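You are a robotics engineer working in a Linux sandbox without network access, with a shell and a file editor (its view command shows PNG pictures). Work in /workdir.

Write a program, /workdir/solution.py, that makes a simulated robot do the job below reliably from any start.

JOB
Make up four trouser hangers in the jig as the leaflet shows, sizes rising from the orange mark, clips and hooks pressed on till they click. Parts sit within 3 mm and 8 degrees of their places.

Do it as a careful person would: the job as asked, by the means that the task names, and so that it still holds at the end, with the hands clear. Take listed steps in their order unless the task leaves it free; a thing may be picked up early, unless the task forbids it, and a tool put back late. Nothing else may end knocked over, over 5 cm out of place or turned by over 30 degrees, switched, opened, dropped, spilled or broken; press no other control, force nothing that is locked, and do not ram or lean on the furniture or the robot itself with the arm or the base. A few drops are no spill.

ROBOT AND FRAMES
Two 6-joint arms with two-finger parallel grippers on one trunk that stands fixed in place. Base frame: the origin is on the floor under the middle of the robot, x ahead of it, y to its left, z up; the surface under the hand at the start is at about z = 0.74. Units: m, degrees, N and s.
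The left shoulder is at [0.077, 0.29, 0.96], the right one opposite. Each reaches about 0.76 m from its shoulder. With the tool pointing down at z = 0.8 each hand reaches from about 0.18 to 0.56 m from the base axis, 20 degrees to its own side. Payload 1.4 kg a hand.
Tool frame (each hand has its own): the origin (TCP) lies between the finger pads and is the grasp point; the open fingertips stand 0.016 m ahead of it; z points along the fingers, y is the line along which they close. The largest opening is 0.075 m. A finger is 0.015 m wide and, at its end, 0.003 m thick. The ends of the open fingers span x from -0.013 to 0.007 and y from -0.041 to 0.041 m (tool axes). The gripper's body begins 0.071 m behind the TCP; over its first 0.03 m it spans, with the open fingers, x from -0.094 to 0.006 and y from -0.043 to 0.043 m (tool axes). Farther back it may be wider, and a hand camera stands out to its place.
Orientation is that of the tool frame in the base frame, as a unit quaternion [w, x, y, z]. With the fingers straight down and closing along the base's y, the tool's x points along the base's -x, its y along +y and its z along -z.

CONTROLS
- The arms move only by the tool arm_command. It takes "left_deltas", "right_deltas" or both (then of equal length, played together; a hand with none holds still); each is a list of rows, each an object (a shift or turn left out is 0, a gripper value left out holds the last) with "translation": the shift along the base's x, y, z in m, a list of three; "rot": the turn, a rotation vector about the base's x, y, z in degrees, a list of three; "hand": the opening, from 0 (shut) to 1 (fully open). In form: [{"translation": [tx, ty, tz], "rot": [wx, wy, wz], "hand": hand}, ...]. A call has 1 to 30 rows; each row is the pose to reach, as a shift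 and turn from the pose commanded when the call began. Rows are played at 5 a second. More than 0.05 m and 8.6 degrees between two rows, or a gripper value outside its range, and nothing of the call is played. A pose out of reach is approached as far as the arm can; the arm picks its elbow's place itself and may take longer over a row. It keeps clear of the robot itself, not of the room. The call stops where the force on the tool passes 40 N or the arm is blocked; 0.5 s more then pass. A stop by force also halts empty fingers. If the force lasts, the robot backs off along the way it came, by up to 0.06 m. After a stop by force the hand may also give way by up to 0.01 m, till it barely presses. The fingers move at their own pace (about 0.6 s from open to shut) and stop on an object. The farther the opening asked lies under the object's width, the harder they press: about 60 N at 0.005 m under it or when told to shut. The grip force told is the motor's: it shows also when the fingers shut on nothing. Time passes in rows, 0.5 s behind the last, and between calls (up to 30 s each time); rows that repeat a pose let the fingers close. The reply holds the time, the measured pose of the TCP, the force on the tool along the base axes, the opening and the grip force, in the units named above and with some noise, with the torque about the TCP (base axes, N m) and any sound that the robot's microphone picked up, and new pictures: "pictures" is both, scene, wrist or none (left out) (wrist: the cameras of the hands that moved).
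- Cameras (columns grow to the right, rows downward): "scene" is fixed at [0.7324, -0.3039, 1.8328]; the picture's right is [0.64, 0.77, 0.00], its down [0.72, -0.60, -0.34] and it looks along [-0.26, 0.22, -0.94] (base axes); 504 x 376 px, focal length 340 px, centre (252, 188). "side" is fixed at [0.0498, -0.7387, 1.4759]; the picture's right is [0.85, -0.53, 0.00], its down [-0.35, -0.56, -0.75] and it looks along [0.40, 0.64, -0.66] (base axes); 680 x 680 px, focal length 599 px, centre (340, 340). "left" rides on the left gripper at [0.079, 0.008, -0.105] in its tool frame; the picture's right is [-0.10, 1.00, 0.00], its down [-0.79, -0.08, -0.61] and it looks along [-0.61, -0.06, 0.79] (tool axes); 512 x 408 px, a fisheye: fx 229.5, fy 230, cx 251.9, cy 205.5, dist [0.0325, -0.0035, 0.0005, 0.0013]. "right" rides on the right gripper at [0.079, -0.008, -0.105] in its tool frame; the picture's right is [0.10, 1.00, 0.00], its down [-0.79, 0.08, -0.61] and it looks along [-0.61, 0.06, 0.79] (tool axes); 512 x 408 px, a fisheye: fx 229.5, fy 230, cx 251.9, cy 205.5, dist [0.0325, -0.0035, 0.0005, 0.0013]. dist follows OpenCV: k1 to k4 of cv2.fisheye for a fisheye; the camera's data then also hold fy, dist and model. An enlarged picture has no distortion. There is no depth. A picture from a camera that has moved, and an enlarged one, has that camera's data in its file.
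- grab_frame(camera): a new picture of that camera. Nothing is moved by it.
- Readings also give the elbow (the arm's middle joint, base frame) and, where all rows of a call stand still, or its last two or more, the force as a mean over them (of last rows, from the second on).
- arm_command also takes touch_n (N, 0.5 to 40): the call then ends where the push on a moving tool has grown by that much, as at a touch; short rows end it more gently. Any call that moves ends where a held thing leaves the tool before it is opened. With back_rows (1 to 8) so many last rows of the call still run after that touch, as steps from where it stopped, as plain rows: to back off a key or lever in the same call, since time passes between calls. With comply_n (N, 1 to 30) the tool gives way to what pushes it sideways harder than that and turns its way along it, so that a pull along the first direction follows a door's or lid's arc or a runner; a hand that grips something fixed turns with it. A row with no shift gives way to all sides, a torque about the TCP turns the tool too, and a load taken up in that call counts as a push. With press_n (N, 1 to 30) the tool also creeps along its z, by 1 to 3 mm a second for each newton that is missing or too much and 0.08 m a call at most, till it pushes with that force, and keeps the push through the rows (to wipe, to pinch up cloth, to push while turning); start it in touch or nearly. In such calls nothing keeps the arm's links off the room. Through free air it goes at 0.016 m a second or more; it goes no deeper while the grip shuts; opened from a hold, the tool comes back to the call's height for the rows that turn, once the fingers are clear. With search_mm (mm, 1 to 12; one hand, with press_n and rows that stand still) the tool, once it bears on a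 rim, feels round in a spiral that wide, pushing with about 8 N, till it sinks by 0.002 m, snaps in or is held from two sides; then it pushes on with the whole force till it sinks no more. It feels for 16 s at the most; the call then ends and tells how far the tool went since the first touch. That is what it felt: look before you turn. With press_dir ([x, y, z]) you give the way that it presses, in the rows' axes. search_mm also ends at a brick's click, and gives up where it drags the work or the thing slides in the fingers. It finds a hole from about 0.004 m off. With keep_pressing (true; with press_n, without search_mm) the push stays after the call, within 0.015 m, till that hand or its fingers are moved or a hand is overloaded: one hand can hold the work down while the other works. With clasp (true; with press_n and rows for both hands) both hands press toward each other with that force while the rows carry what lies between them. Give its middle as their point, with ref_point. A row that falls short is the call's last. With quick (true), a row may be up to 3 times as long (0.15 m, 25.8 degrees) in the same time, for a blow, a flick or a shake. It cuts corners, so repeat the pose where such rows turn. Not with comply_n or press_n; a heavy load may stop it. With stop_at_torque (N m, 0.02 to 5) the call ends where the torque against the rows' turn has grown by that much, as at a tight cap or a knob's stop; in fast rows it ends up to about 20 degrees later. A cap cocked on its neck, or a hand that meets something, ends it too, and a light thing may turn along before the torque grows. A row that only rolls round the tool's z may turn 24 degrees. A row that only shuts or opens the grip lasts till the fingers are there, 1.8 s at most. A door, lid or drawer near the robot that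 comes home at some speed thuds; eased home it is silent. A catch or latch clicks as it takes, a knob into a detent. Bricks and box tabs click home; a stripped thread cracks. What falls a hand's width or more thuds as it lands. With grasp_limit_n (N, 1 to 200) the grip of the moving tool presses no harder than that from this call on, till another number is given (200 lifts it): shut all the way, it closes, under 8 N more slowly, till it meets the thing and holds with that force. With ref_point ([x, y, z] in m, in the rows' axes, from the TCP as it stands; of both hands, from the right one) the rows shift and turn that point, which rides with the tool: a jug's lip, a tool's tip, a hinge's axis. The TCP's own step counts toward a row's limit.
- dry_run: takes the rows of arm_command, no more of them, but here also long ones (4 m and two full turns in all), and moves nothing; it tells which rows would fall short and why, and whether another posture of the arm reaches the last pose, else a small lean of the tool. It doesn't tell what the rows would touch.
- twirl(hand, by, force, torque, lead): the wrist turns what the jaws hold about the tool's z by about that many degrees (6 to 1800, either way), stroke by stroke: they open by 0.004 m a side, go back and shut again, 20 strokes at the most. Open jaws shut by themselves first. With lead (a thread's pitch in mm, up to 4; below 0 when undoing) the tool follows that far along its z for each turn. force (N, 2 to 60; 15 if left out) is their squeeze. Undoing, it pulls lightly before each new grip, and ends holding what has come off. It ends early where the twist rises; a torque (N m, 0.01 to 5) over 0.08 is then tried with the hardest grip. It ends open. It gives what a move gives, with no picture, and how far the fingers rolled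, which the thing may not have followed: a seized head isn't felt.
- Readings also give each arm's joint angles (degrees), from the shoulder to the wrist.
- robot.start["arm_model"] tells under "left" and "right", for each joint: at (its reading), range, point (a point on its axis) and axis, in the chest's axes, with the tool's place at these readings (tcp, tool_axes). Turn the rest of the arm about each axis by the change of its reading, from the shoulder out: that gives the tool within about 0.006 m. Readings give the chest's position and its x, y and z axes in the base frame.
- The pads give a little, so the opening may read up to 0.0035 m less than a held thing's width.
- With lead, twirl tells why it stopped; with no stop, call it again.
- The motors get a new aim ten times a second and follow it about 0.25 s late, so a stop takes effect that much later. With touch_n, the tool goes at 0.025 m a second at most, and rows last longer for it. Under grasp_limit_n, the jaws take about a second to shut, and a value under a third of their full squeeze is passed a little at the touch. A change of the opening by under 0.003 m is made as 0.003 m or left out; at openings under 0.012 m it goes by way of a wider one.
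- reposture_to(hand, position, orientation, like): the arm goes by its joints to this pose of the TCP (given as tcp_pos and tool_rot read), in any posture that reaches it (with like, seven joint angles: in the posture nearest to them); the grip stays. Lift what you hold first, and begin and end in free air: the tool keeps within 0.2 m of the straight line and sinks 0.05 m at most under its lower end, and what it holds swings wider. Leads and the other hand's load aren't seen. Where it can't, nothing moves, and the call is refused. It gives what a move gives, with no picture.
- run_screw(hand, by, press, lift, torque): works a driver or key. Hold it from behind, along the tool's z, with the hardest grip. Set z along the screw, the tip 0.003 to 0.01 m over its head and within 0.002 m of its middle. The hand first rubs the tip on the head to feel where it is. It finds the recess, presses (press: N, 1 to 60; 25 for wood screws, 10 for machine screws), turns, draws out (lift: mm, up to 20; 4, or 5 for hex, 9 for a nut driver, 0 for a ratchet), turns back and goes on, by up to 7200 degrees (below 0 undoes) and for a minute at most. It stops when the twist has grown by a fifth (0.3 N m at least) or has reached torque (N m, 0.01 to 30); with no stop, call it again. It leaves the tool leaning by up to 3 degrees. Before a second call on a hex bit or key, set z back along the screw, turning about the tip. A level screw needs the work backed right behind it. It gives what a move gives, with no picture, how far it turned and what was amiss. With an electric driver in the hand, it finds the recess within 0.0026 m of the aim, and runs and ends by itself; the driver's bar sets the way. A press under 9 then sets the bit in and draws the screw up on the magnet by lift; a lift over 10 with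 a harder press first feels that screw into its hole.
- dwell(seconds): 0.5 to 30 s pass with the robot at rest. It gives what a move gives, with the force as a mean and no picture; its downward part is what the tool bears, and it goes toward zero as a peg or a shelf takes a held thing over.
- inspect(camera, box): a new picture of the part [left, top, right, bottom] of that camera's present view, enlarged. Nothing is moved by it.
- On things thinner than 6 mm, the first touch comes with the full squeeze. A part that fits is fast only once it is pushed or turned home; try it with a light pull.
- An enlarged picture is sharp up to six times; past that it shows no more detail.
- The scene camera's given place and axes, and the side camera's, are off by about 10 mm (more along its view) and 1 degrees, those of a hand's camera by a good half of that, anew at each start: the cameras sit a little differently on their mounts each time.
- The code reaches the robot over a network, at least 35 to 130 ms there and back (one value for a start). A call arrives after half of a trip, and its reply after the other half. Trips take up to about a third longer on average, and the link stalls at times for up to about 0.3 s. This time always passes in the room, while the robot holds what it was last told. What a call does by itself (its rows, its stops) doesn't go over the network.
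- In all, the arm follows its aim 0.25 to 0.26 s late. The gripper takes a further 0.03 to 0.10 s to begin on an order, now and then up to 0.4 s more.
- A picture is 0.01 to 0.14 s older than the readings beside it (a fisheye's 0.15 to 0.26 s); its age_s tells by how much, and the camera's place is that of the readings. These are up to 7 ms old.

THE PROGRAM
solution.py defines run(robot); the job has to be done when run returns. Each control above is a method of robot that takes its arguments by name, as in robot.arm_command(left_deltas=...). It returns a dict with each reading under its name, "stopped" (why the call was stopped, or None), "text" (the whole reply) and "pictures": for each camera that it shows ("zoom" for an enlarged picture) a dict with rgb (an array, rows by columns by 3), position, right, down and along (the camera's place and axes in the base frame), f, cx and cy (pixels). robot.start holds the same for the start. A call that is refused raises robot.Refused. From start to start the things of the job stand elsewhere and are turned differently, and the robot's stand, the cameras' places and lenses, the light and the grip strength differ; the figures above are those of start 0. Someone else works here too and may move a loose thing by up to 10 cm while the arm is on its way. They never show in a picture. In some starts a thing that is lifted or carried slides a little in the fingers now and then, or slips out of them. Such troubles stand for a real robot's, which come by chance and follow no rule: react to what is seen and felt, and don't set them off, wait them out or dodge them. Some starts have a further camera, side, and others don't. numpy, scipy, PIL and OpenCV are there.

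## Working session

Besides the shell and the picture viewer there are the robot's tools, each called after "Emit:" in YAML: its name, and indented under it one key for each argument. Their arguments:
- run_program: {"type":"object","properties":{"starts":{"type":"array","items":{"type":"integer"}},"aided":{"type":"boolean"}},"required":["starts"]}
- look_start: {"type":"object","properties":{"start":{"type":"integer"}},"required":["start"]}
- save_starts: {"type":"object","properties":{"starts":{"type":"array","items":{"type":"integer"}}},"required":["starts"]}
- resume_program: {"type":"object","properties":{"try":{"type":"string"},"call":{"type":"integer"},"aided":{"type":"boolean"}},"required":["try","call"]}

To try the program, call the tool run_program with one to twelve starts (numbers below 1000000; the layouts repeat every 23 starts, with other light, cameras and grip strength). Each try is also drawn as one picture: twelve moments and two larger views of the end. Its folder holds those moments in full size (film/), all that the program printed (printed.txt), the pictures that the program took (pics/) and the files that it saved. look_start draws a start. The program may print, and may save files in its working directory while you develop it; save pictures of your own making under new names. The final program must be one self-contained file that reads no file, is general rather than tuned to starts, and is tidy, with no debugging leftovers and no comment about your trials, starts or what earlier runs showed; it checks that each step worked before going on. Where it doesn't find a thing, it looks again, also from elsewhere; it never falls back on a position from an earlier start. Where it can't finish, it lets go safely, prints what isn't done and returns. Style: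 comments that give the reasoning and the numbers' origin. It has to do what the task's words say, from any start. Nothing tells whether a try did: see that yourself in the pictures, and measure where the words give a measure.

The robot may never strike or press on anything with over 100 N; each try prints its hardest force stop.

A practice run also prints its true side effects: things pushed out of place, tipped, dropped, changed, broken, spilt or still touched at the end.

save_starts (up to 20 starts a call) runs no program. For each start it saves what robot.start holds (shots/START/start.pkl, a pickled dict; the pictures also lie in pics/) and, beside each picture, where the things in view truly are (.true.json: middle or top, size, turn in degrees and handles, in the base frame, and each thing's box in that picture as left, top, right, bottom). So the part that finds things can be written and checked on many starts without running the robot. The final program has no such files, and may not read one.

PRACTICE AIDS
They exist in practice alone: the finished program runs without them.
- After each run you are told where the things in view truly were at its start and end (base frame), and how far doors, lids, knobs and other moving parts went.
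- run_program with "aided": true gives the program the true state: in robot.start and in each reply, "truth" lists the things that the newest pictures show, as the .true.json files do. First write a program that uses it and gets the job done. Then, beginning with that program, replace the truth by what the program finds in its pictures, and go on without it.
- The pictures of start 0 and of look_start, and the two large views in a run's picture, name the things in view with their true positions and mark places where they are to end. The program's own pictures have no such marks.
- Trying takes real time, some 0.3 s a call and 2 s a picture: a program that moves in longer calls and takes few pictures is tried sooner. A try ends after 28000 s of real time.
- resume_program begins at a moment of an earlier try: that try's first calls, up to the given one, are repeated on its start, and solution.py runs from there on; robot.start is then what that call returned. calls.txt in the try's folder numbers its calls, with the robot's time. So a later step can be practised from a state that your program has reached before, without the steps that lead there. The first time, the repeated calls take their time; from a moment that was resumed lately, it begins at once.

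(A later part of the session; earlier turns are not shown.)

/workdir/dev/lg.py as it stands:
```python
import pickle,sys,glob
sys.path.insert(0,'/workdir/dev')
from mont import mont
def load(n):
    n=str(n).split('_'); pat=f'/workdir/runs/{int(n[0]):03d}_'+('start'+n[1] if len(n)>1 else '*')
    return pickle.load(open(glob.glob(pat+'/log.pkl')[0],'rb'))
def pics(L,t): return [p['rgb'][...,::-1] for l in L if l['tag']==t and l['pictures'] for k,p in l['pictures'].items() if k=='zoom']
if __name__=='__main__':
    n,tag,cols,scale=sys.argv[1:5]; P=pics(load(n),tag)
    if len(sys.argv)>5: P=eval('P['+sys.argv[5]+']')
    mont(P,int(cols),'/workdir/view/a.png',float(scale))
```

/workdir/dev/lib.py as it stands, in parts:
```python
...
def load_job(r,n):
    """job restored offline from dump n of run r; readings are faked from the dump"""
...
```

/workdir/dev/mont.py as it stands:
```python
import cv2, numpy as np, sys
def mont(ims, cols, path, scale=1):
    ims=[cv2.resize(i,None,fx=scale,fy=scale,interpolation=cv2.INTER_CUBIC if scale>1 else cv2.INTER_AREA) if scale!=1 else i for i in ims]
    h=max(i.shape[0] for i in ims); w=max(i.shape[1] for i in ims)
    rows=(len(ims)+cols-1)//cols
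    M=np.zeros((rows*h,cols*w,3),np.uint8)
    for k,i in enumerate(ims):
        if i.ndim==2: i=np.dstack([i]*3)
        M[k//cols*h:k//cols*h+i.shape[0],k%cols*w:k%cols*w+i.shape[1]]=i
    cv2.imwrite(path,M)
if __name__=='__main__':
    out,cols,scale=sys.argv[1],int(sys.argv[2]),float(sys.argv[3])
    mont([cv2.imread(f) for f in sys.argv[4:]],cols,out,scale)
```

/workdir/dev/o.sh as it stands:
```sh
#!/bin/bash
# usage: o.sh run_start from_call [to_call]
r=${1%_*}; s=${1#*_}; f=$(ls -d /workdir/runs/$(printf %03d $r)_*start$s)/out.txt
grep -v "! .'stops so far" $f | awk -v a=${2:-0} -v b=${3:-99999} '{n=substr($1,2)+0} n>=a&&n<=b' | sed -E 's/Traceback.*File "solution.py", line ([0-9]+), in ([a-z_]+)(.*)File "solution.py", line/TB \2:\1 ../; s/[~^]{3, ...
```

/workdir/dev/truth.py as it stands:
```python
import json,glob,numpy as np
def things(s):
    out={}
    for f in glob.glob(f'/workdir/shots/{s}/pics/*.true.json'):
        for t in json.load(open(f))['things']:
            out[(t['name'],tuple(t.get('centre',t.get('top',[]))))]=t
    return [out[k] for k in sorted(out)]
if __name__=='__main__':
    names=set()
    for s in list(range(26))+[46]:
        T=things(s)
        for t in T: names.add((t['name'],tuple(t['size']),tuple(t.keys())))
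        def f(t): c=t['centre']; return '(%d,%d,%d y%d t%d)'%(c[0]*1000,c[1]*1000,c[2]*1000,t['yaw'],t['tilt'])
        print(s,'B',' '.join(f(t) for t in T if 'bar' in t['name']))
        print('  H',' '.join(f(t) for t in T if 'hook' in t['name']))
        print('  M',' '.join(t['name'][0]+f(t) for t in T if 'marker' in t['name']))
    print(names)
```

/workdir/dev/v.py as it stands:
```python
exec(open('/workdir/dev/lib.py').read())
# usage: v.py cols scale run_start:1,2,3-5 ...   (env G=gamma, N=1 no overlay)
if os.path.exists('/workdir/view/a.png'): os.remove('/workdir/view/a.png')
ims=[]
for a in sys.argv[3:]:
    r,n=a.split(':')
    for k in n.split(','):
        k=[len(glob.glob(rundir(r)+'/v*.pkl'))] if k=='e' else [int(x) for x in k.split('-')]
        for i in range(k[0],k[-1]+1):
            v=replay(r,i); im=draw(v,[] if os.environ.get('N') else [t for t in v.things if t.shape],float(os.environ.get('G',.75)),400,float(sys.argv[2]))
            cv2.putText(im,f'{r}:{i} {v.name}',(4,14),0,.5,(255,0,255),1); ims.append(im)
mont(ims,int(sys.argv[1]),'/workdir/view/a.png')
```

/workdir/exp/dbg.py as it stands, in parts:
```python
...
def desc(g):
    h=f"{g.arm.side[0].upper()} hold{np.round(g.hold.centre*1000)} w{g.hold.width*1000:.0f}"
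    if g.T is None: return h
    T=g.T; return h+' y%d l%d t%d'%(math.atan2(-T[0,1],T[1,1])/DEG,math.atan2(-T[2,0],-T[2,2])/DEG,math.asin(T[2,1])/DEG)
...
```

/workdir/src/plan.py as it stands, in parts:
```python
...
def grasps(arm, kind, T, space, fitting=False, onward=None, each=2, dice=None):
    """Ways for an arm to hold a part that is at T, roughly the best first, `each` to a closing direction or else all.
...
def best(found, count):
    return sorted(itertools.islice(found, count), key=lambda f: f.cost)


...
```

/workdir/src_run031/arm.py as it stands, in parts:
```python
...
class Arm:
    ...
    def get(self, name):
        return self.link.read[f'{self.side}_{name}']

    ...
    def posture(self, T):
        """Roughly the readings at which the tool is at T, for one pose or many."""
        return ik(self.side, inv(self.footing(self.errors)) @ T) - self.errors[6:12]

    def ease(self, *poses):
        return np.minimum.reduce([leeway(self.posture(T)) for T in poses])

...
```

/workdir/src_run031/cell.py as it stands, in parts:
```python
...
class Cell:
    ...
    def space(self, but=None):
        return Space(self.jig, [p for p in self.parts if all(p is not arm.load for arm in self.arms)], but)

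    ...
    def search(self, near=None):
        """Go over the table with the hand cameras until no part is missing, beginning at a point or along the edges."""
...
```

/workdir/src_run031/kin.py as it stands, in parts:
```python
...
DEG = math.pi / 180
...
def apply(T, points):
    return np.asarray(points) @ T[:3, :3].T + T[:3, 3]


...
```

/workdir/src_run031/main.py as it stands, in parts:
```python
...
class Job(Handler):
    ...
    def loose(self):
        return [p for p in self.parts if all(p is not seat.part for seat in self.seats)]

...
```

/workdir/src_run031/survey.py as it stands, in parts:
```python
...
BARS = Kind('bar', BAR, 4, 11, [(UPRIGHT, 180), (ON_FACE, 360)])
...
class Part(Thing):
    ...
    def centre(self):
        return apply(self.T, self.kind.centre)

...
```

```bash
cd /workdir && ls runs/031_start117 | grep -v "^[dv][0-9]"; sed -n 184,198p runs/031_start117/calls.txt | cut -c1-250; python3 dev/v.py 3 0.8 31_117:40,49,50,51,52,53; cat > dev/f1.py <<'EOF'
exec(open('lib.py').read())
say=lambda *a,**k:0
import glob
fs=[int(f[-8:-4]) for f in sorted(glob.glob('../runs/031_start117/d0[12]*.pkl'))]
for n in [n for n in fs if 150<n<202]:
    job,seat=load_job('31_117',n); L=job.arms[0]
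    p=[p for p in job.loose() if p.kind is BARS][0]
    if n<160:
        sp=job.space(p)
        for g in best(grasps(L,BARS,p.T,sp,each=None),12): print('  ',desc(g),round(g.cost,1),np.round(L.posture(g.T)/DEG),round(float(L.ease(g.T)),1))
    print(n,np.round(p.centre()*1000),np.round(apply(p.T,[0,0,.032])*1000))
print([ (t['name'],np.round(t.get('middle',0),3)) for t in things(2) if 'bar' in t['name']])
EOF
cd dev; python3 f1.py
```

```text
calls.txt
film
film.png
keep.pkl
out.txt
pics
printed.txt
solution.py
184 415.3 s arm_command
185 416.2 s arm_command
186 417.1 s arm_command
187 417.9 s arm_command
188 420.0 s arm_command
189 420.8 s arm_command
190 426.1 s arm_command
191 426.5 s inspect
192 438.0 s arm_command
193 438.4 s inspect
194 441.2 s arm_command
195 442.1 s arm_command
196 442.9 s arm_command
197 443.7 s arm_command
198 445.9 s arm_command
155 [724. 228. 750.] [744. 226. 752.]
161 [731. 229. 748.] [752. 227. 750.]
167 [732. 228. 747.] [753. 226. 749.]
173 [732. 228. 747.] [753. 226. 749.]
179 [731. 226. 747.] [752. 224. 749.]
189 [727. 229. 749.] [748. 226. 751.]
199 [731. 229. 750.] [752. 227. 753.]
[('hanger bar', np.int64(0)), ('hanger bar', np.int64(0)), ('hanger bar', np.int64(0)), ('hanger bar', np.int64(0))]
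```

View /workdir/view/a.png

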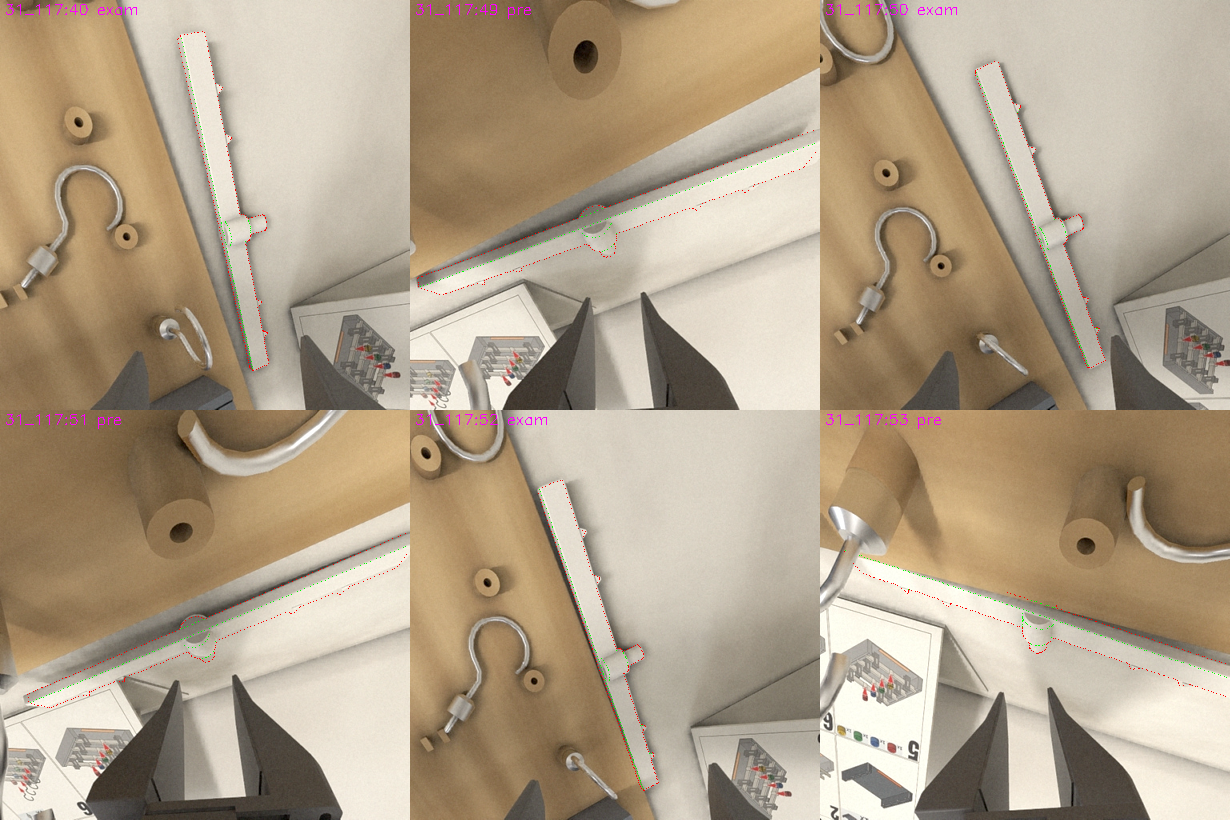

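```bash
cd /workdir && cat > dev/off2.py <<'EOF'
import glob,re,sys
import numpy as np
n=0; sc={}
for f in sorted(sum((glob.glob(f'/workdir/runs/0{r}_*/out.txt') for r in sys.argv[1:]),[])):
    L=[l.strip() for l in open(f)]
    for i,l in enumerate(L):
        m=re.search(r' offer (.*?) \[(.*?)\] \[(.*?)\] \[(.*?)\]',l)
        if not m: continue
        n+=1; d=np.array(m[3].split(),float); a=np.array(m[4].split(),float); s=max(map(float,m[2].split())); sc.setdefault(m[1],[]).append(s)
        nx=[x for x in L[i+1:i+5] if 'TROUBLE' in x and 'hand_over' in x or 'swung' in x]
        h=[x for x in L[i+1:i+4] if ' held ' in x]
        if (np.linalg.norm(d)>8 or np.linalg.norm(a)>8 or s<42 or nx) and not ('118' in f and s<36): print(f.split('/')[-2][1:].replace('start',''),l.split()[0],m[1][:4],m[2],'%.0f mm %.0f deg'%(np.linalg.norm(d),np.linalg.norm(a)),'|',nx[0].split(None,3)[3][:30] if nx else h and h[0].split(None,4)[4])
print(n,{k:np.percentile(v,[10,25,50]) for k,v in sc.items()})
EOF
python3 dev/off2.py 29 30 31
```

```text
29_102 c499 clip 49 50 4 mm 0 deg | the fingers did not close on t
29_102 c510 clip 59 60 6 mm 1 deg | the fingers did not close on t
29_102 c521 clip 58 57 5 mm 1 deg | the fingers did not close on t
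29_104 c575 clip 15 32 3 mm 3 deg | the part is not seen in the ot
29_104 c838 hook 46 48 4 mm 4 deg | the fingers did not close on t
29_104 c850 hook 36 36 2 mm 2 deg | the part is not seen in the ot
29_104 c857 hook 55 62 12 mm 6 deg | [65 65] [0.4 0.9 -0.3] [-3.6 1.4 -3.8]
29_105 c556 clip 15 16 8 mm 2 deg | the part is not seen in the ot
29_107 c308 clip 45 61 8 mm 7 deg | swung 39 [0.1 0.7 0.3 0.5 0.8 
29_96 c406 clip 33 37 6 mm 2 deg | the part is not seen in the ot
29_96 c413 clip 64 71 9 mm 1 deg | [42 45] [-1.1 -2.5 0.3] [-2.6 0.5 -1.1]
29_96 c480 clip 36 47 2 mm 8 deg | swung 52 [-0.8 -2.1 1.2 -7.1 0
29_98 c426 clip 39 39 3 mm 0 deg | [57 55] [-0.2 -1 0.6] [0.1 0.2 -0.3]
29_98 c438 clip 40 40 4 mm 0 deg | [48 48] [0.5 0.5 1.2] [-0.1 0.4 -0]
31_109 c505 clip 59 59 4 mm 1 deg | the fingers did not close on t
31_116 c140 bar 6 25 0 mm 0 deg | the part is not seen in the ot
31_116 c147 bar 36 52 13 mm 7 deg | [53 54] [-2.5 4.5 -1] [1.5 -0.9 0.3]
31_117 c224 bar 37 37 3 mm 4 deg | [43 42] [0.1 0.5 0.3] [-0.2 -0.2 -0.1]
31_117 c1018 hook 37 45 19 mm 13 deg | the fingers did not close on t
31_117 c1030 hook 35 37 9 mm 2 deg | the part is not seen in the ot
31_117 c1037 hook 42 40 8 mm 2 deg | the fingers did not close on t
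31_117 c1049 hook 29 53 16 mm 23 deg | the hand did not get to its gr
31_117 c1055 hook 36 57 14 mm 13 deg | [74 77] [-0.6 0.5 -2.7] [-12.7 -0.2 4.9]
31_118 c365 clip 37 37 2 mm 1 deg | swung 47 [29 -24.6 -41.1 -60.5
31_118 c464 clip 7 55 10 mm 6 deg | the fingers did not close on t
31_120 c282 clip 22 33 5 mm 2 deg | the part is not seen in the ot
31_120 c775 hook 38 36 3 mm 5 deg | [43 52] [0 -7.8 -2.1] [-2.1 2.6 -5.4]
31_122 c861 hook 36 47 9 mm 16 deg | the hand did not get to its gr
31_123 c796 hook 37 31 6 mm 4 deg | [55 56] [-1.8 -3 0.9] [-1.2 -1 -5]
31_130 c519 clip 65 63 6 mm 0 deg | the hand did not get to its gr
369 {'clip': array([43.8, 53. , 57. ]), 'hook': array([52.7, 58.5, 65. ]), 'bar': array([40.6 , 52.75, 57.5 ])}
```

```bash
cd /workdir && W=130 dev/o.sh 31_109 497 524; W=130 dev/o.sh 29_102 494 540 | grep -v held; W=130 dev/o.sh 31_130 514 530;  W=130 dev/o.sh 31_122 544 556; python3 dev/v.py 3 0.8 31_109:117,118 31_118:81,82,83,84
```

```text
c497 p115 pre clip [67 67] [2.1 -0.7 -0.2] [-1 0.8 -0]
c500 p116 closed 0.0212 0.022 [0.6 -4 0.7 -0.5 -0.2 -0.3] [0.0 0.5 1.6]
c502 p116 held clip [56 56] [-0 0.2 0.4] [-0.3 0.3 -0.1]
c502 p117 step pass 3.6 R hold[0 0 45] w22
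c505 p117 offer clip [59 59] [-3.5 2.3 -0.7] [0.7 0.1 -0.1]
c510 p118 closed 0.0286 0.022 [0.2 0.4 -0.3 -0 -0 -0.3] [0.6 0.3 -0.6]
c510 p118 TROUBLE the fingers did not close on the part as planned close_on<hand_over
c511 p118 held clip [49 50] [0.1 -0.3 0] [-0.1 0.1 0]
c513 p119 step pass 5.6 R hold[0 0 45] w22
c517 p119 offer clip [59 59] [-3.1 2.1 -0.8] [0.8 0.1 -0.5]
c521 p120 closed 0.0216 0.022 [0.1 0.1 0.5 0.2 0 -0] [-0.7 -0.2 -0.4]
c524 p120 held clip [58 58] [-0 0 -0.5] [0 0 0.5]
c524 p121 step fit 2.0 R hold[0 0 45] w22 y0 l15 t0
c494 p112 closed 0.0212 0.022 [-0.2 -0.2 0.6 -0.2 -0.2 -0.3] [-0.8 1.3 0.7]
c496 p113 step pass 2.8 R hold[0 0 45] w22
c499 p113 offer clip [49 50] [0.2 3.8 -2] [0.2 0.3 0.2]
c503 p114 closed 0.0267 0.022 [0.7 -0.4 -0.6 0.2 -0.3 0.2] [0.3 0.6 0.1]
c503 p114 TROUBLE the fingers did not close on the part as planned close_on<hand_over<advance<fill
c506 p115 step pass 2.5 R hold[0 0 45] w22
c510 p115 offer clip [59 60] [-0.2 5.1 -2.1] [0.6 0.7 0.2]
c514 p116 closed 0.029 0.022 [-0 0.8 -1.4 0.2 0.1 -0.4] [-0.8 0.5 0.0]
c514 p116 TROUBLE the fingers did not close on the part as planned close_on<hand_over<advance<fill
c517 p117 step pass 4.5 R hold[0 0 45] w22
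c521 p117 offer clip [58 57] [-2.6 3.8 -2.6] [0.7 0.5 -0.1]
c525 p118 closed 0.0293 0.022 [-0.3 0.6 0.3 0.2 0.4 -0.2] [0.6 1.2 0.7]
c525 p118 TROUBLE the fingers did not close on the part as planned close_on<hand_over<advance<fill
c528 p119 step pass 5.1 R hold[0 0 45] w22
c532 p119 offer clip [58 58] [1.1 5 -2.1] [0.7 0.2 0]
c535 p120 closed 0.0215 0.022 [1.1 -0 0.1 0.2 0.3 -0.1] [-0.9 -0.4 -0.2]
c538 p121 step fit 4.9 R hold[0 0 45] w22 y-1 l39 t0
c514 p112 closed 0.0213 0.022 [-0.6 1 0.7 0.1 0.5 -0.2] [-1.4 0.3 0.5]
c516 p112 held clip [48 48] [1.1 2.2 0.3] [0.8 -0.7 0.6]
c516 p113 step pass 6.4 L hold[0 0 45] w22
c519 p113 offer clip [65 63] [-3 -5.1 2.2] [0 -0.1 -0.4]
c522 p114 TROUBLE the hand did not get to its grasp close_on<hand_over
c523 p114 held clip [56 56] [-0.7 0.8 0.5] [1 -0.2 1.8]
c525 p115 step pass 8.3 L hold[0 0 45] w22
c529 p115 offer clip [62 64] [-2 -4 1.8] [-1.1 -0.2 -1.9]
c547 p116 closed 0.0214 0.022 [-0.5 -0.3 0.9 -0.2 -0.1 0.2] [0.1 0.1 -0.7]
c549 p116 held clip [43 36] [2.4 -0.6 -7.3] [6.9 -10.7 2.1]
c549 p117 step pass 4.9 L hold[0 0 45] w22
c550 p117 TROUBLE the right arm fell short travel<hand_over
c551 p117 held clip [47 53] [-0.4 2.1 0.3] [-5.2 -0.3 -5]
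c552 p118 step pass 7.1 L hold[0 0 45] w22
c556 p118 offer clip [52 52] [1.6 -2.1 -1.8] [1 0.5 1.9]
```

View /workdir/view/a.png

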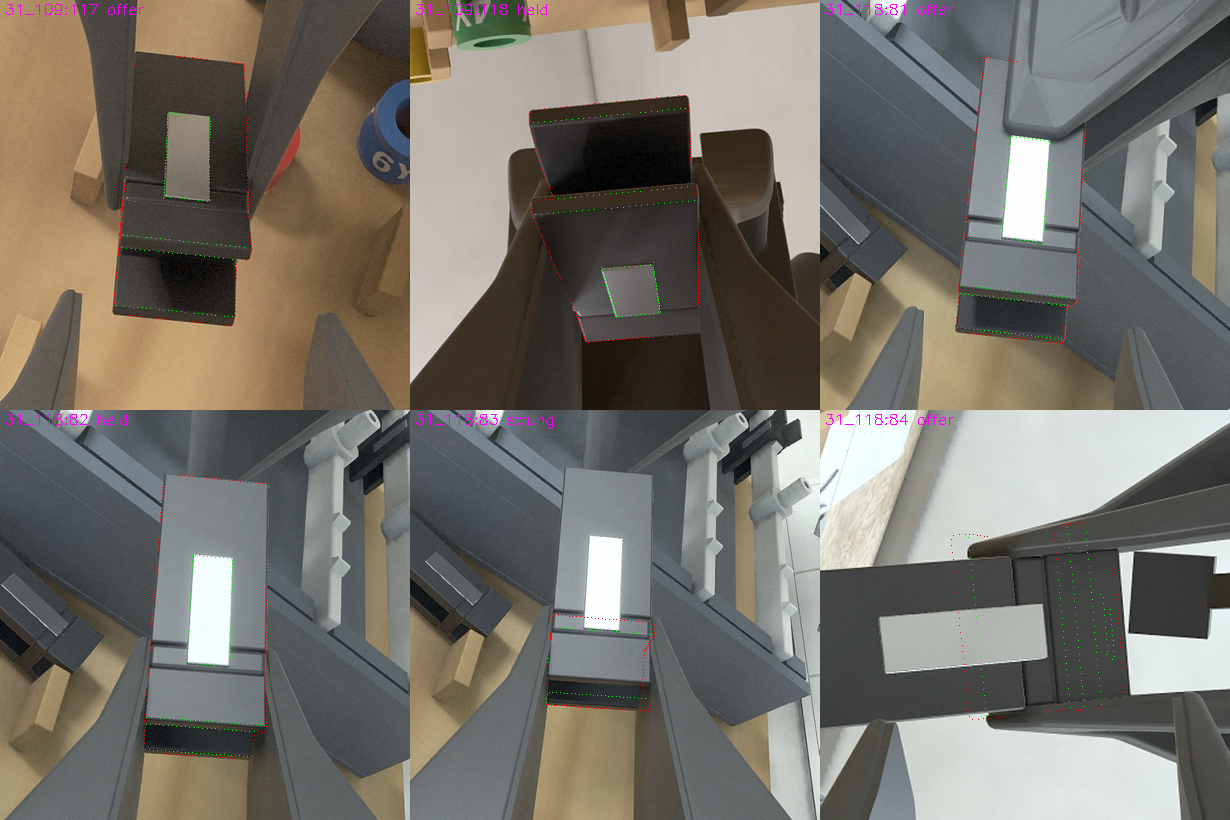

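```bash
cd /workdir && cat src/fit.py; sed -n 1,175p src/survey.py
```

```text
# ---------------------------------------------------------------- shapes
def box(x, y, z):
    return [(a, b, c) for a in x for b in y for c in z]


def lathe(profile, sides=24, at=(0, 0)):
    turn = np.arange(sides) * 2 * math.pi / sides
    return [(at[0] + r * math.cos(a), at[1] + r * math.sin(a), z) for r, z in profile for a in turn]


class Shape:
    """A rigid thing as a union of convex pieces (corner lists in mm), with points along its edges."""

    def __init__(self, pieces, step=1.0, fuzz=0.15):
        self.fuzz = fuzz / 1000
        self.pieces = [np.asarray(p, float) / 1000 for p in pieces]
        planes, rows = [], []
        for corners in self.pieces:
            hull = ConvexHull(corners)
            eq = hull.equations
            planes.append(eq[np.unique(eq.round(5) + 0.0, axis=0, return_index=True)[1]])
            for i, m in np.ndindex(hull.neighbors.shape):
                j = hull.neighbors[i, m]
                if i < j and eq[i, :3] @ eq[j, :3] < 0.9995:
                    a, b = corners[np.delete(hull.simplices[i], m)]
                    length = np.linalg.norm(b - a)
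                    n = max(1, round(length * 1000 / step))
                    rows += [(*(a + (b - a) * (t + 0.5) / n), *((b - a) / length), *eq[i, :3], *eq[j, :3])
                             for t in range(n)]
        most = max(map(len, planes))
        self.planes = np.array([np.vstack([p] + [p[:1]] * (most - len(p))) for p in planes])
        self.corners = np.vstack(self.pieces)
        self.lows = np.array([p.min(0) for p in self.pieces])
        self.highs = np.array([p.max(0) for p in self.pieces])
        # Where another piece covers one of an edge's two faces it is a joint and shows nothing.
        rows = np.array(rows)
        aside = 2e-4 * (rows[:, 6:9] - rows[:, 9:12])
        rows = rows[~(self.holds(rows[:, :3] + aside) | self.holds(rows[:, :3] - aside))]
        self.points, self.along = rows[:, :3], rows[:, 3:6]
        self.faces = rows[:, 6:12].reshape(-1, 2, 3)
        self.sharp = (self.faces[:, 0] * self.faces[:, 1]).sum(1) < 0.72
        self.telltale = np.ones(len(rows), bool)

    def holds(self, points):
        inside = np.zeros(len(points), bool)
        for planes in self.planes:
            inside |= (points @ planes[:, :3].T + planes[:, 3]).max(1) < -1e-6
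        return inside

    def first_hit(self, eye, points, shrink=0.0):
        """Where each ray from the eye first meets the shape (1: at its point, inf: never)."""
        rays = points - eye
        rays = np.where(np.abs(rays) < 1e-9, 1e-9, rays)
        a = (self.lows - eye)[None] / rays[:, None]
        b = (self.highs - eye)[None] / rays[:, None]
        ray, piece = np.nonzero(np.minimum(a, b).max(2) <= np.maximum(a, b).min(2))
        room = (-(self.planes[..., :3] @ eye + self.planes[..., 3]) - shrink)[piece]
        rate = np.einsum('nfk,nk->nf', self.planes[piece, :, :3], rays[ray])
        rate = np.where(np.abs(rate) < 1e-12, 1e-12, rate)
        enter = np.where(rate < 0, room / rate, -np.inf).max(1)
        leave = np.where(rate > 0, room / rate, np.inf).min(1)
        hit = (enter < leave) & (enter > 0)
        first = np.full(len(points), np.inf)
        np.minimum.at(first, ray[hit], enter[hit])
        return first


# ---------------------------------------------------------------- fitting shapes to pictures
class Thing:
    """A shape (or a camera) at a pose T, with the covariance of a shift and a turn in world axes."""

    def __init__(self, shape, T, cov=None):
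        self.shape, self.T = shape, T
        self.cov = np.zeros((6, 6)) if cov is None else cov


def spread(mm, degrees, axes=np.eye(3)):
    """A pose covariance from standard deviations along and about the given axes."""
    A = block_diag(axes * np.asarray(mm) / 1000, axes * np.asarray(degrees) * DEG)
    return A @ A.T


class View(Thing):
    """An enlarged picture: a pinhole camera whose pixel centres lie at half coordinates."""

    def __init__(self, picture, T, cov=None):
        super().__init__(None, T, cov)
        self.f, self.centre = picture['f'], np.array([picture['cx'], picture['cy']]) - 0.5
        self.raw = np.asarray(picture['rgb'], np.float32)
        self.rgb = cv2.GaussianBlur(self.raw, (0, 0), 0.9)
        self.size = np.array(self.rgb.shape[1::-1])
        self.dx = cv2.Sobel(self.rgb, -1, 1, 0, scale=1 / 8)
        self.dy = cv2.Sobel(self.rgb, -1, 0, 1, scale=1 / 8)
        self.grain = float(np.median(np.abs(self.dx.mean(2)))) + 0.05
        self.screens = []

    def project(self, points):
        c = apply(inv(self.T), points)
        return self.centre + self.f * c[..., :2] / np.maximum(c[..., 2:], 1e-4)

    def inside(self, pixels, margin=3):
        return np.all((pixels > margin) & (pixels < self.size - 1 - margin), -1)

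    def sample(self, image, pixels):
        pixels = np.asarray(pixels, np.float32)
        if pixels.ndim == 2:
            return self.sample(image, pixels[None])[0]
        return cv2.remap(image, pixels[..., 0], pixels[..., 1], cv2.INTER_LINEAR, borderMode=cv2.BORDER_REPLICATE)

    def hidden(self, points, but=None):
        out = np.zeros(len(points), bool)
        for screen in self.screens:
            if screen is not but:
                back = inv(screen.T)
                out |= screen.shape.first_hit(apply(back, self.T[:3, 3]), apply(back, points), 3e-4) < 0.995
        return out

    def edges(self, thing, most):
        """Visible edge points of a thing: place, outward normal of the sight plane, is it outline."""
        s, eye = thing.shape, apply(inv(thing.T), self.T[:3, 3])
        facing = np.einsum('esk,ek->es', s.faces, eye - s.points) > 0
        ids = np.nonzero((facing[:, 0] != facing[:, 1]) | (facing.all(1) & s.sharp))[0]
        ids = ids[self.inside(self.project(apply(thing.T, s.points[ids])))]
        ids = thinned(ids, 2 * most)
        sight = s.points[ids] - eye
        far = np.linalg.norm(sight, axis=1)
        out = np.cross(s.along[ids], sight)
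        across = np.linalg.norm(out, axis=1) + 1e-12
        out *= (np.where((out * s.faces[ids].sum(1)).sum(1) < 0, -1, 1) / across)[:, None]
        points = apply(thing.T, s.points[ids])
        seen = (s.first_hit(eye, s.points[ids], 5e-5) > 1 - 3e-4 / far) & (across > 0.3 * far)
        keep = thinned(np.nonzero(seen & ~self.hidden(points, thing))[0], most)
        outline = np.isinf(s.first_hit(eye, s.points[ids[keep]] + 4e-4 * out[keep]))
        return points[keep], out[keep] @ thing.T[:3, :3].T, outline, ids[keep]

    def steps_across(self, pixels, normals, reach, outline, likeness, keep=6):
        """The strongest colour steps along each normal: their offsets in pixels, and weights 0..1."""
        offsets = np.arange(-reach - 3, reach + 4)
        line = pixels[:, None] + offsets[None, :, None] * normals[:, None]
        dx, dy, rgb = (self.sample(image, line) for image in (self.dx, self.dy, self.rgb))
        nx, ny = normals[:, 0, None, None], normals[:, 1, None, None]
        across = np.sqrt(((dx * nx + dy * ny) ** 2).mean(2))
        along = ((dy * nx - dx * ny) ** 2).mean(2)[:, 3:-3]
        a, b, c = across[:, 2:-4], across[:, 3:-3], across[:, 4:-2]
        # A real edge is a narrow peak; a shadow's soft border is as steep three pixels off.
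        narrow = np.maximum(b - 0.7 * np.minimum(across[:, :-6], across[:, 6:]), 0) ** 2
        floor = (4 * self.grain + 0.012 * rgb[:, 3:-3].mean(2)) ** 2
        weight = narrow / (narrow + floor) * (b * b / (b * b + along + 1e-9)) ** 5
        weight *= (b >= a) & (b > c) & self.inside(line[:, 3:-3], 1)
        if likeness:
            like = likeness(rgb[:, 1:-5], rgb[:, 5:-1])
            weight *= np.where(outline[:, None], like, 0.6)
        place = offsets[3:-3] + np.clip(0.5 * (a - c) / np.minimum(a - 2 * b + c, -1e-6), -0.5, 0.5)
        best = np.argsort(-weight, 1)[:, :keep]
        return np.take_along_axis(place, best, 1), np.take_along_axis(weight, best, 1)


def thinned(ids, most):
    return ids if len(ids) <= most else ids[np.linspace(0, len(ids) - 1, most).astype(int)]


class Fit:
    """A Kalman filter over the poses of some things and cameras, fed with edges in pictures."""

    DRAWS = np.random.default_rng(0).normal(size=(1500, 6)) * np.linspace(0, 1, 1500)[:, None] ** 0.2 * 1.4

    def __init__(self, *things):
        self.things = list(things)
        self.cov = block_diag(*(t.cov for t in things))

    def observe(self, view, thing, likeness=None, need=0.35, most=260):
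        """Match the thing's edges in the view. Gives the share found; under `need` nothing changes."""
        before = [t.T for t in self.things]
        thing.prior = thing.T, thing.cov, view.T, view.cov  #D
        state, quality, self.support = np.zeros(len(self.cov)), 0.0, 0.0
        slots = [self.things.index(t) if t in self.things else None for t in (view, thing)]
        for attempt in range(3):
            points, out, outline, ids = view.edges(thing, most)
            if len(points) < 12:
                quality = 0.0
                break
            depth = (points - view.T[:3, 3]) @ view.T[:3, 2]
            normals = out @ view.T[:3, :2]
            flat = np.linalg.norm(normals, axis=1)
            scale = view.f / depth / flat
            J = np.zeros((len(points), len(state)))
            for slot, t, sign in zip(slots, (view, thing), (-1, 1)):
                if slot is not None:
                    J[:, 6 * slot:6 * slot + 6] = sign * scale[:, None] * np.hstack([out, np.cross(points - t.T[:3, 3], out)])
            # Only six directions of the state move this thing in this view: work in those, whitened.
            values, vectors = np.linalg.eigh(self.cov)
            root = vectors * np.sqrt(np.maximum(values, 0))
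            basis = root @ np.linalg.svd(J @ root, full_matrices=False)[2][:6].T
            A = J @ basis
            doubt = np.percentile(np.linalg.norm(A, axis=1), 85)
            sigma = math.hypot(0.7, thing.shape.fuzz * np.median(scale))
            reach = int(np.clip(3 * doubt if attempt == 0 else 0, 4 * sigma + 3, 90))
            place, weight = view.steps_across(view.project(points), normals / flat[:, None], reach, outline,
                                              likeness, 3 + reach // 8)
            place = place + (J @ state)[:, None]
            share = min(1.0, 40 / len(points))
            if attempt == 0:
                blur = max(sigma, doubt / 3)
                tries = self.best_draws(A, place, weight, blur, share, reach)
                blurs = np.geomspace(blur, sigma, 9)
            else:
                tries = np.linalg.lstsq(A, J @ state, rcond=1e-9)[0][None]
                blurs = np.geomspace(2 * sigma, sigma, 5)
            z, found, trust = self.settle(tries, A, place, weight, blurs, share)
            moved = np.abs(A @ z - J @ state).max()
            state, quality = basis @ z, float(found[outline].mean() if likeness and outline.sum() > 11 else found.mean())
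            for k, t in enumerate(self.things):
                t.T = nudged(before[k], state[6 * k:6 * k + 6])
            if moved < 2 and (attempt or reach < 12):
                break
        if quality < need:
            for t, T in zip(self.things, before):
                t.T = T
            return quality
        left = np.linalg.inv(np.eye(6) + A.T @ (A * trust[:, None]))
        self.cov = self.cov - basis @ (np.eye(6) - left) @ basis.T
        self.support = found[thing.shape.telltale[ids]].sum() / (thing.shape.telltale[ids].sum() + 2)
        for k, t in enumerate(self.things):
            t.cov = self.cov[6 * k:6 * k + 6, 6 * k:6 * k + 6]
        return quality

    def best_draws(self, A, place, weight, blur, share, reach):
        """Of many poses drawn from the prior, those whose edges lie best on the picture's."""
        grid = np.arange(-reach - 1, reach + 2)
        table = np.log(0.15 + (weight[..., None] * np.exp(-0.5 * ((grid - place[..., None]) / blur) ** 2)).max(1))
        cells = np.clip(np.rint(self.DRAWS @ A.T).astype(int) + reach + 1, 0, len(grid) - 1)
        score = share * table[np.arange(len(A)), cells].sum(1) - 0.25 * (self.DRAWS ** 2).sum(1)
        return self.DRAWS[np.r_[0, np.argsort(-score)[:19]]]

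    @staticmethod
    def settle(tries, A, place, weight, blurs, share):
        """Soft matching with a shrinking tolerance from each try; gives the best outcome."""
        for blur in [*blurs, blurs[-1], blurs[-1]]:
            near = weight * np.exp(-0.5 * ((place - (tries @ A.T)[..., None]) / (1.3 * blur)) ** 2)
            total = near.sum(2) + 1e-9
            trust = share * total / (total + 0.15) / blur ** 2
            H = np.eye(6) + (A.T * trust[:, None]) @ A
            tries = np.linalg.solve(H, ((trust * (near * place).sum(2) / total) @ A)[..., None])[..., 0]
        found = near.max(2)
        k = np.argmax(share * np.log(0.15 + found).sum(1) - 0.5 * (tries ** 2).sum(1))
        return tries[k], found[k], trust[k]

# ---------------------------------------------------------------- finding things from above
BOARD_TOP, TABLE_TOP = 0.749, 0.739


def ramp(value, zero, one):
    return np.clip((value - zero) / (one - zero), 0, 1)


def tints(rgb):
    """Log ratios red/green and green/blue, which light and shade leave alone."""
    logs = np.log(np.maximum(rgb, 0) + 6)
    return logs[..., 0] - logs[..., 1], logs[..., 1] - logs[..., 2]


def from_above(views, frame, half, pixel):
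    """Pictures from one spot as a single one that looks straight down on a rectangle about `frame`.

    Rows run along the frame's x, columns along its y. Later pictures add detail to the first.
    """
    eye = apply(inv(frame), views[0].T[:3, 3])
    x, y = np.meshgrid(*(np.arange(-h, h, pixel) for h in half), indexing='ij')
    ground = apply(frame, np.dstack([x, y, np.zeros_like(x)]))
    image = None
    for view in views:
        pixels = view.project(ground)
        rgb, shown = view.sample(view.raw, pixels).astype(np.float32), view.inside(pixels, 0)
        if image is None:
            first, image, covered = rgb, rgb.copy(), shown
        elif shown.any():
            # Each picture has its own exposure: give it the broad light of the first.
            light = [cv2.blur(a * shown[..., None], (45, 45)) + 1e-3 for a in (first, rgb)]
            image[shown] = (rgb * light[0] / light[1])[shown]
    picture = {'rgb': image, 'f': eye[2] / pixel, 'cx': (eye[1] + half[1]) / pixel + 0.5, 'cy': (eye[0] + half[0]) / pixel + 0.5}
    top = View(picture, frame @ pose(np.array([[0, 1, 0], [1, 0, 0], [0, 0, -1]]), eye))
    top.ground, top.pixel, top.covered = ground, pixel, covered
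    return top


def spot_jig(view):
    """Likely poses of the jig, best first: an orange strip at the edge of a dark square."""
    top = from_above([view], pose(None, (0.45, 0, BOARD_TOP)), (0.4, 0.5), 0.002)
    redness, light = tints(top.rgb)[0] * top.covered, np.log(top.rgb[..., 0] + 6)
    u, v = np.meshgrid(*[np.arange(-190, 191, 2)] * 2, indexing='ij')
    found = []
    for yaw in np.arange(-24, 25, 3) * DEG:
        x, y = u * math.cos(yaw) + v * math.sin(yaw), np.abs(v * math.cos(yaw) - u * math.sin(yaw))
        strip, square = np.maximum(np.abs(x + 108) - 7, y - 70), np.maximum(np.abs(x) - 115, y - 130)
        score = 0
        for image, weight, distance in ((redness, 1, strip), (light, -0.25, square)):
            inner, outer = distance < 0, (distance > 2) & (distance < 16)
            score += weight * cv2.filter2D(image, -1, (inner / inner.sum() - outer / outer.sum()).astype(np.float32))
        best = np.unravel_index(np.argmax(score), score.shape)
        found.append((score[best], pose(rz(yaw), top.ground[best])))
    return [T for _, T in sorted(found, key=lambda f: -f[0])]


def levelled(T, z):
    return pose(rz(math.atan2(T[1, 0], T[0, 0])), (*T[:2, 3], z))


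def darker_inside(inside, outside):
    """A clip is darker than what is behind it or, if it gleams beside a shadow on the wood, at least greyer."""
    darker, greyer = np.log((outside[..., 0] + 6) / (inside[..., 0] + 6)), sum(tints(outside)) - sum(tints(inside))
    return 0.15 + 0.85 * ramp(np.maximum(darker, greyer - 0.2), -0.1, 0.1)


def ground(jig, points):
    """The height of the table, the board or the jig's floor under each point."""
    local = apply(inv(jig), points)
    x, y = local[..., 0], np.abs(local[..., 1])
    return TABLE_TOP + 0.01 * ((np.abs(x + 0.02) < 0.17) & (y < 0.43)) + 0.004 * ((np.abs(x) < 0.115) & (y < 0.13))


def off_table(jig, points):
    """Where a view from above shows the floor, or the leaflet, whose drawings are easily taken for parts."""
    x, y, _ = np.moveaxis(apply(inv(jig), points), -1, 0)
    return (x < -0.27) | (y < -0.48) | (x > 0.215) & (np.abs(y + 0.04) < 0.26)


def colour_share(name, rgb):
    """How well colours, in which the table is grey, suit a part: 0 to 1."""
    rg, gb = tints(rgb)
    if name == 'yellow marker':
        return ramp(gb - 2.2 * np.abs(rg), 0.15, 0.4)
    if name == 'green marker':
        return ramp(-rg, 0.15, 0.35) * ramp(gb, 0, 0.15)
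    if name == 'blue marker':
        return ramp(-rg, 0.15, 0.35) * ramp(-gb, 0.15, 0.3)
    if name == 'red marker':
        return ramp(rg - np.abs(gb), 0.15, 0.4)
    return ramp(np.abs(rg) + np.abs(gb), 0.6, 0.35)


def darkness(top, rgb):
    """How much darker each place is than the lightest of its surroundings, 0 to 1."""
    light = np.log(rgb[..., 0] + 6)
    size = round(0.045 / top.pixel)
    return ramp(cv2.morphologyEx(light, cv2.MORPH_CLOSE, np.ones((size, size), np.uint8)) - light, 0.18, 0.45)


def spread_out(features, count):
    """Indices of so many rows that lie far from each other."""
    chosen, gap = [], np.full(len(features), np.inf)
    for _ in range(count):
        chosen.append(int(np.argmax(gap)))
        gap = np.minimum(gap, np.linalg.norm(features - features[chosen[-1]], axis=1))
    return chosen


def stencil(shape, R, count=40):
    """A part lying as R says, from straight above: its pose, edge points, their normals' angles, inner points."""
    corners = shape.corners @ R.T
    T = pose(R, -np.r_[(corners.min(0) + corners.max(0))[:2] / 2, corners[:, 2].min()])
    camera = View({'rgb': np.zeros((40, 40, 3)), 'f': 100, 'cx': 20, 'cy': 20}, pose(DOWN, (0.001, 0.002, 2)))
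    points, out, outline, _ = camera.edges(Thing(shape, T), 600)
    angles = np.arctan2(out[:, 1], out[:, 0])
    pick = spread_out(np.c_[points[:, :2], 0.01 * np.cos(2 * angles), 0.01 * np.sin(2 * angles)], count)
    inner = (points - 0.0025 * out)[outline]
    return T, points[pick], angles[pick], inner[spread_out(inner[:, :2], 14)]


def candidates(top, kind, allowed, most):
    """The poses at which a part's stencil lies best on the edges and colours of a view from above."""
    def halved(image):
        return cv2.GaussianBlur(image.astype(np.float32), (0, 0), 1.5)[::2, ::2]

    rgb = top.rgb * top.balance
    colour = colour_share(kind.name, rgb) * (darkness(top, rgb) if kind.shape is CLIP else 1) * allowed
    xx, yy, xy = (halved((a * b).mean(2)) for a, b in ((top.dy, top.dy), (top.dx, top.dx), (top.dx, top.dy)))
    gate = halved(cv2.dilate(colour, np.ones((5, 5)))) / (xx + yy + halved(2 * top.grain + 0.008 * rgb[..., 1]) ** 2)
    layers = [gate * ((xx - yy) * math.cos(a) + 2 * xy * math.sin(a)) for a in np.arange(12) * math.pi / 6] + [halved(colour)]
    step, (rows, columns), lifted = 2 * top.pixel, gate.shape, {}
    pad, eye = round(0.13 / step), top.T[:3, 3]

    def window(layer, point):
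        """The layer, shifted so that a point of the stencil falls on the stencil's origin."""
        key = layer, round(point[2] / 0.006)
        if key not in lifted:
            shrink = 1 - key[1] * 0.006 / (eye[2] - BOARD_TOP)
            warp = np.c_[shrink * np.eye(2), (1 - shrink) * top.centre / 2 + pad]
            lifted[key] = cv2.warpAffine((layers[layer] * 100).astype(np.int16), warp, (columns + 2 * pad, rows + 2 * pad))
        r, c = pad + round(point[0] / step), pad + round(point[1] / step)
        return lifted[key][r:r + rows, c:c + columns]

    best, which, poses = np.zeros(gate.shape, np.float32), np.zeros(gate.shape, int), []
    for R, span in kind.rests:
        T, points, angles, inner = stencil(kind.shape, R)
        for yaw in np.arange(0, span * DEG, 0.004 / np.linalg.norm(points[:, :2], axis=1).max()):
            turn = rz(yaw)
            edges = sum(window(round((a + yaw) * 12 / math.pi) % 12, p) for a, p in zip(angles, points @ turn.T))
            score = edges.astype(np.float32) * sum(window(12, p) for p in inner @ turn.T) / (1e4 * len(points) * len(inner))
            which[score > best] = len(poses)
            best = np.maximum(best, score)
            poses.append(pose(turn) @ T)
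    peaks = np.argwhere((best == cv2.dilate(best, np.ones((7, 7)))) & (best > 0.1))
    peaks = sorted(map(tuple, peaks), key=lambda p: -best[p])[:most]
    axes = top.T[:3, :3] @ [[0, 1, 0], [1, 0, 0], [0, 0, -1]]
    return [(best[r, c], pose(axes, top.ground[2 * r, 2 * c]) @ poses[which[r, c]]) for r, c in peaks]


class Kind:
    def __init__(self, name, shape, count, centre, rests):
        self.name, self.shape, self.count, self.rests = name, shape, count, rests
        self.centre, self.stands = np.array([0, 0, centre / 1000]), []


UPRIGHT, ON_FACE, ON_BACK, ON_SIDE = np.eye(3), ry(90 * DEG), ry(-90 * DEG), rx(90 * DEG)
BARS = Kind('bar', BAR, 4, 11, [(UPRIGHT, 180), (ON_FACE, 360)])
CLIPS = Kind('clip', CLIP, 8, 29, [(ON_FACE, 360), (ON_SIDE, 360)])
MARKERS = [Kind(f'{colour} marker', MARKER, 1, 8, [(UPRIGHT, 1), (ON_FACE, 180), (ry(35 * DEG), 360)])
           for colour in ('yellow', 'green', 'blue', 'red')]
HOOKS = Kind('hook', HOOK, 4, 38, [(ON_FACE, 360), (ON_BACK, 360)])
KINDS = [BARS, CLIPS, *MARKERS, HOOKS]
# Clips and hooks may also stand in their holders on the board.
```

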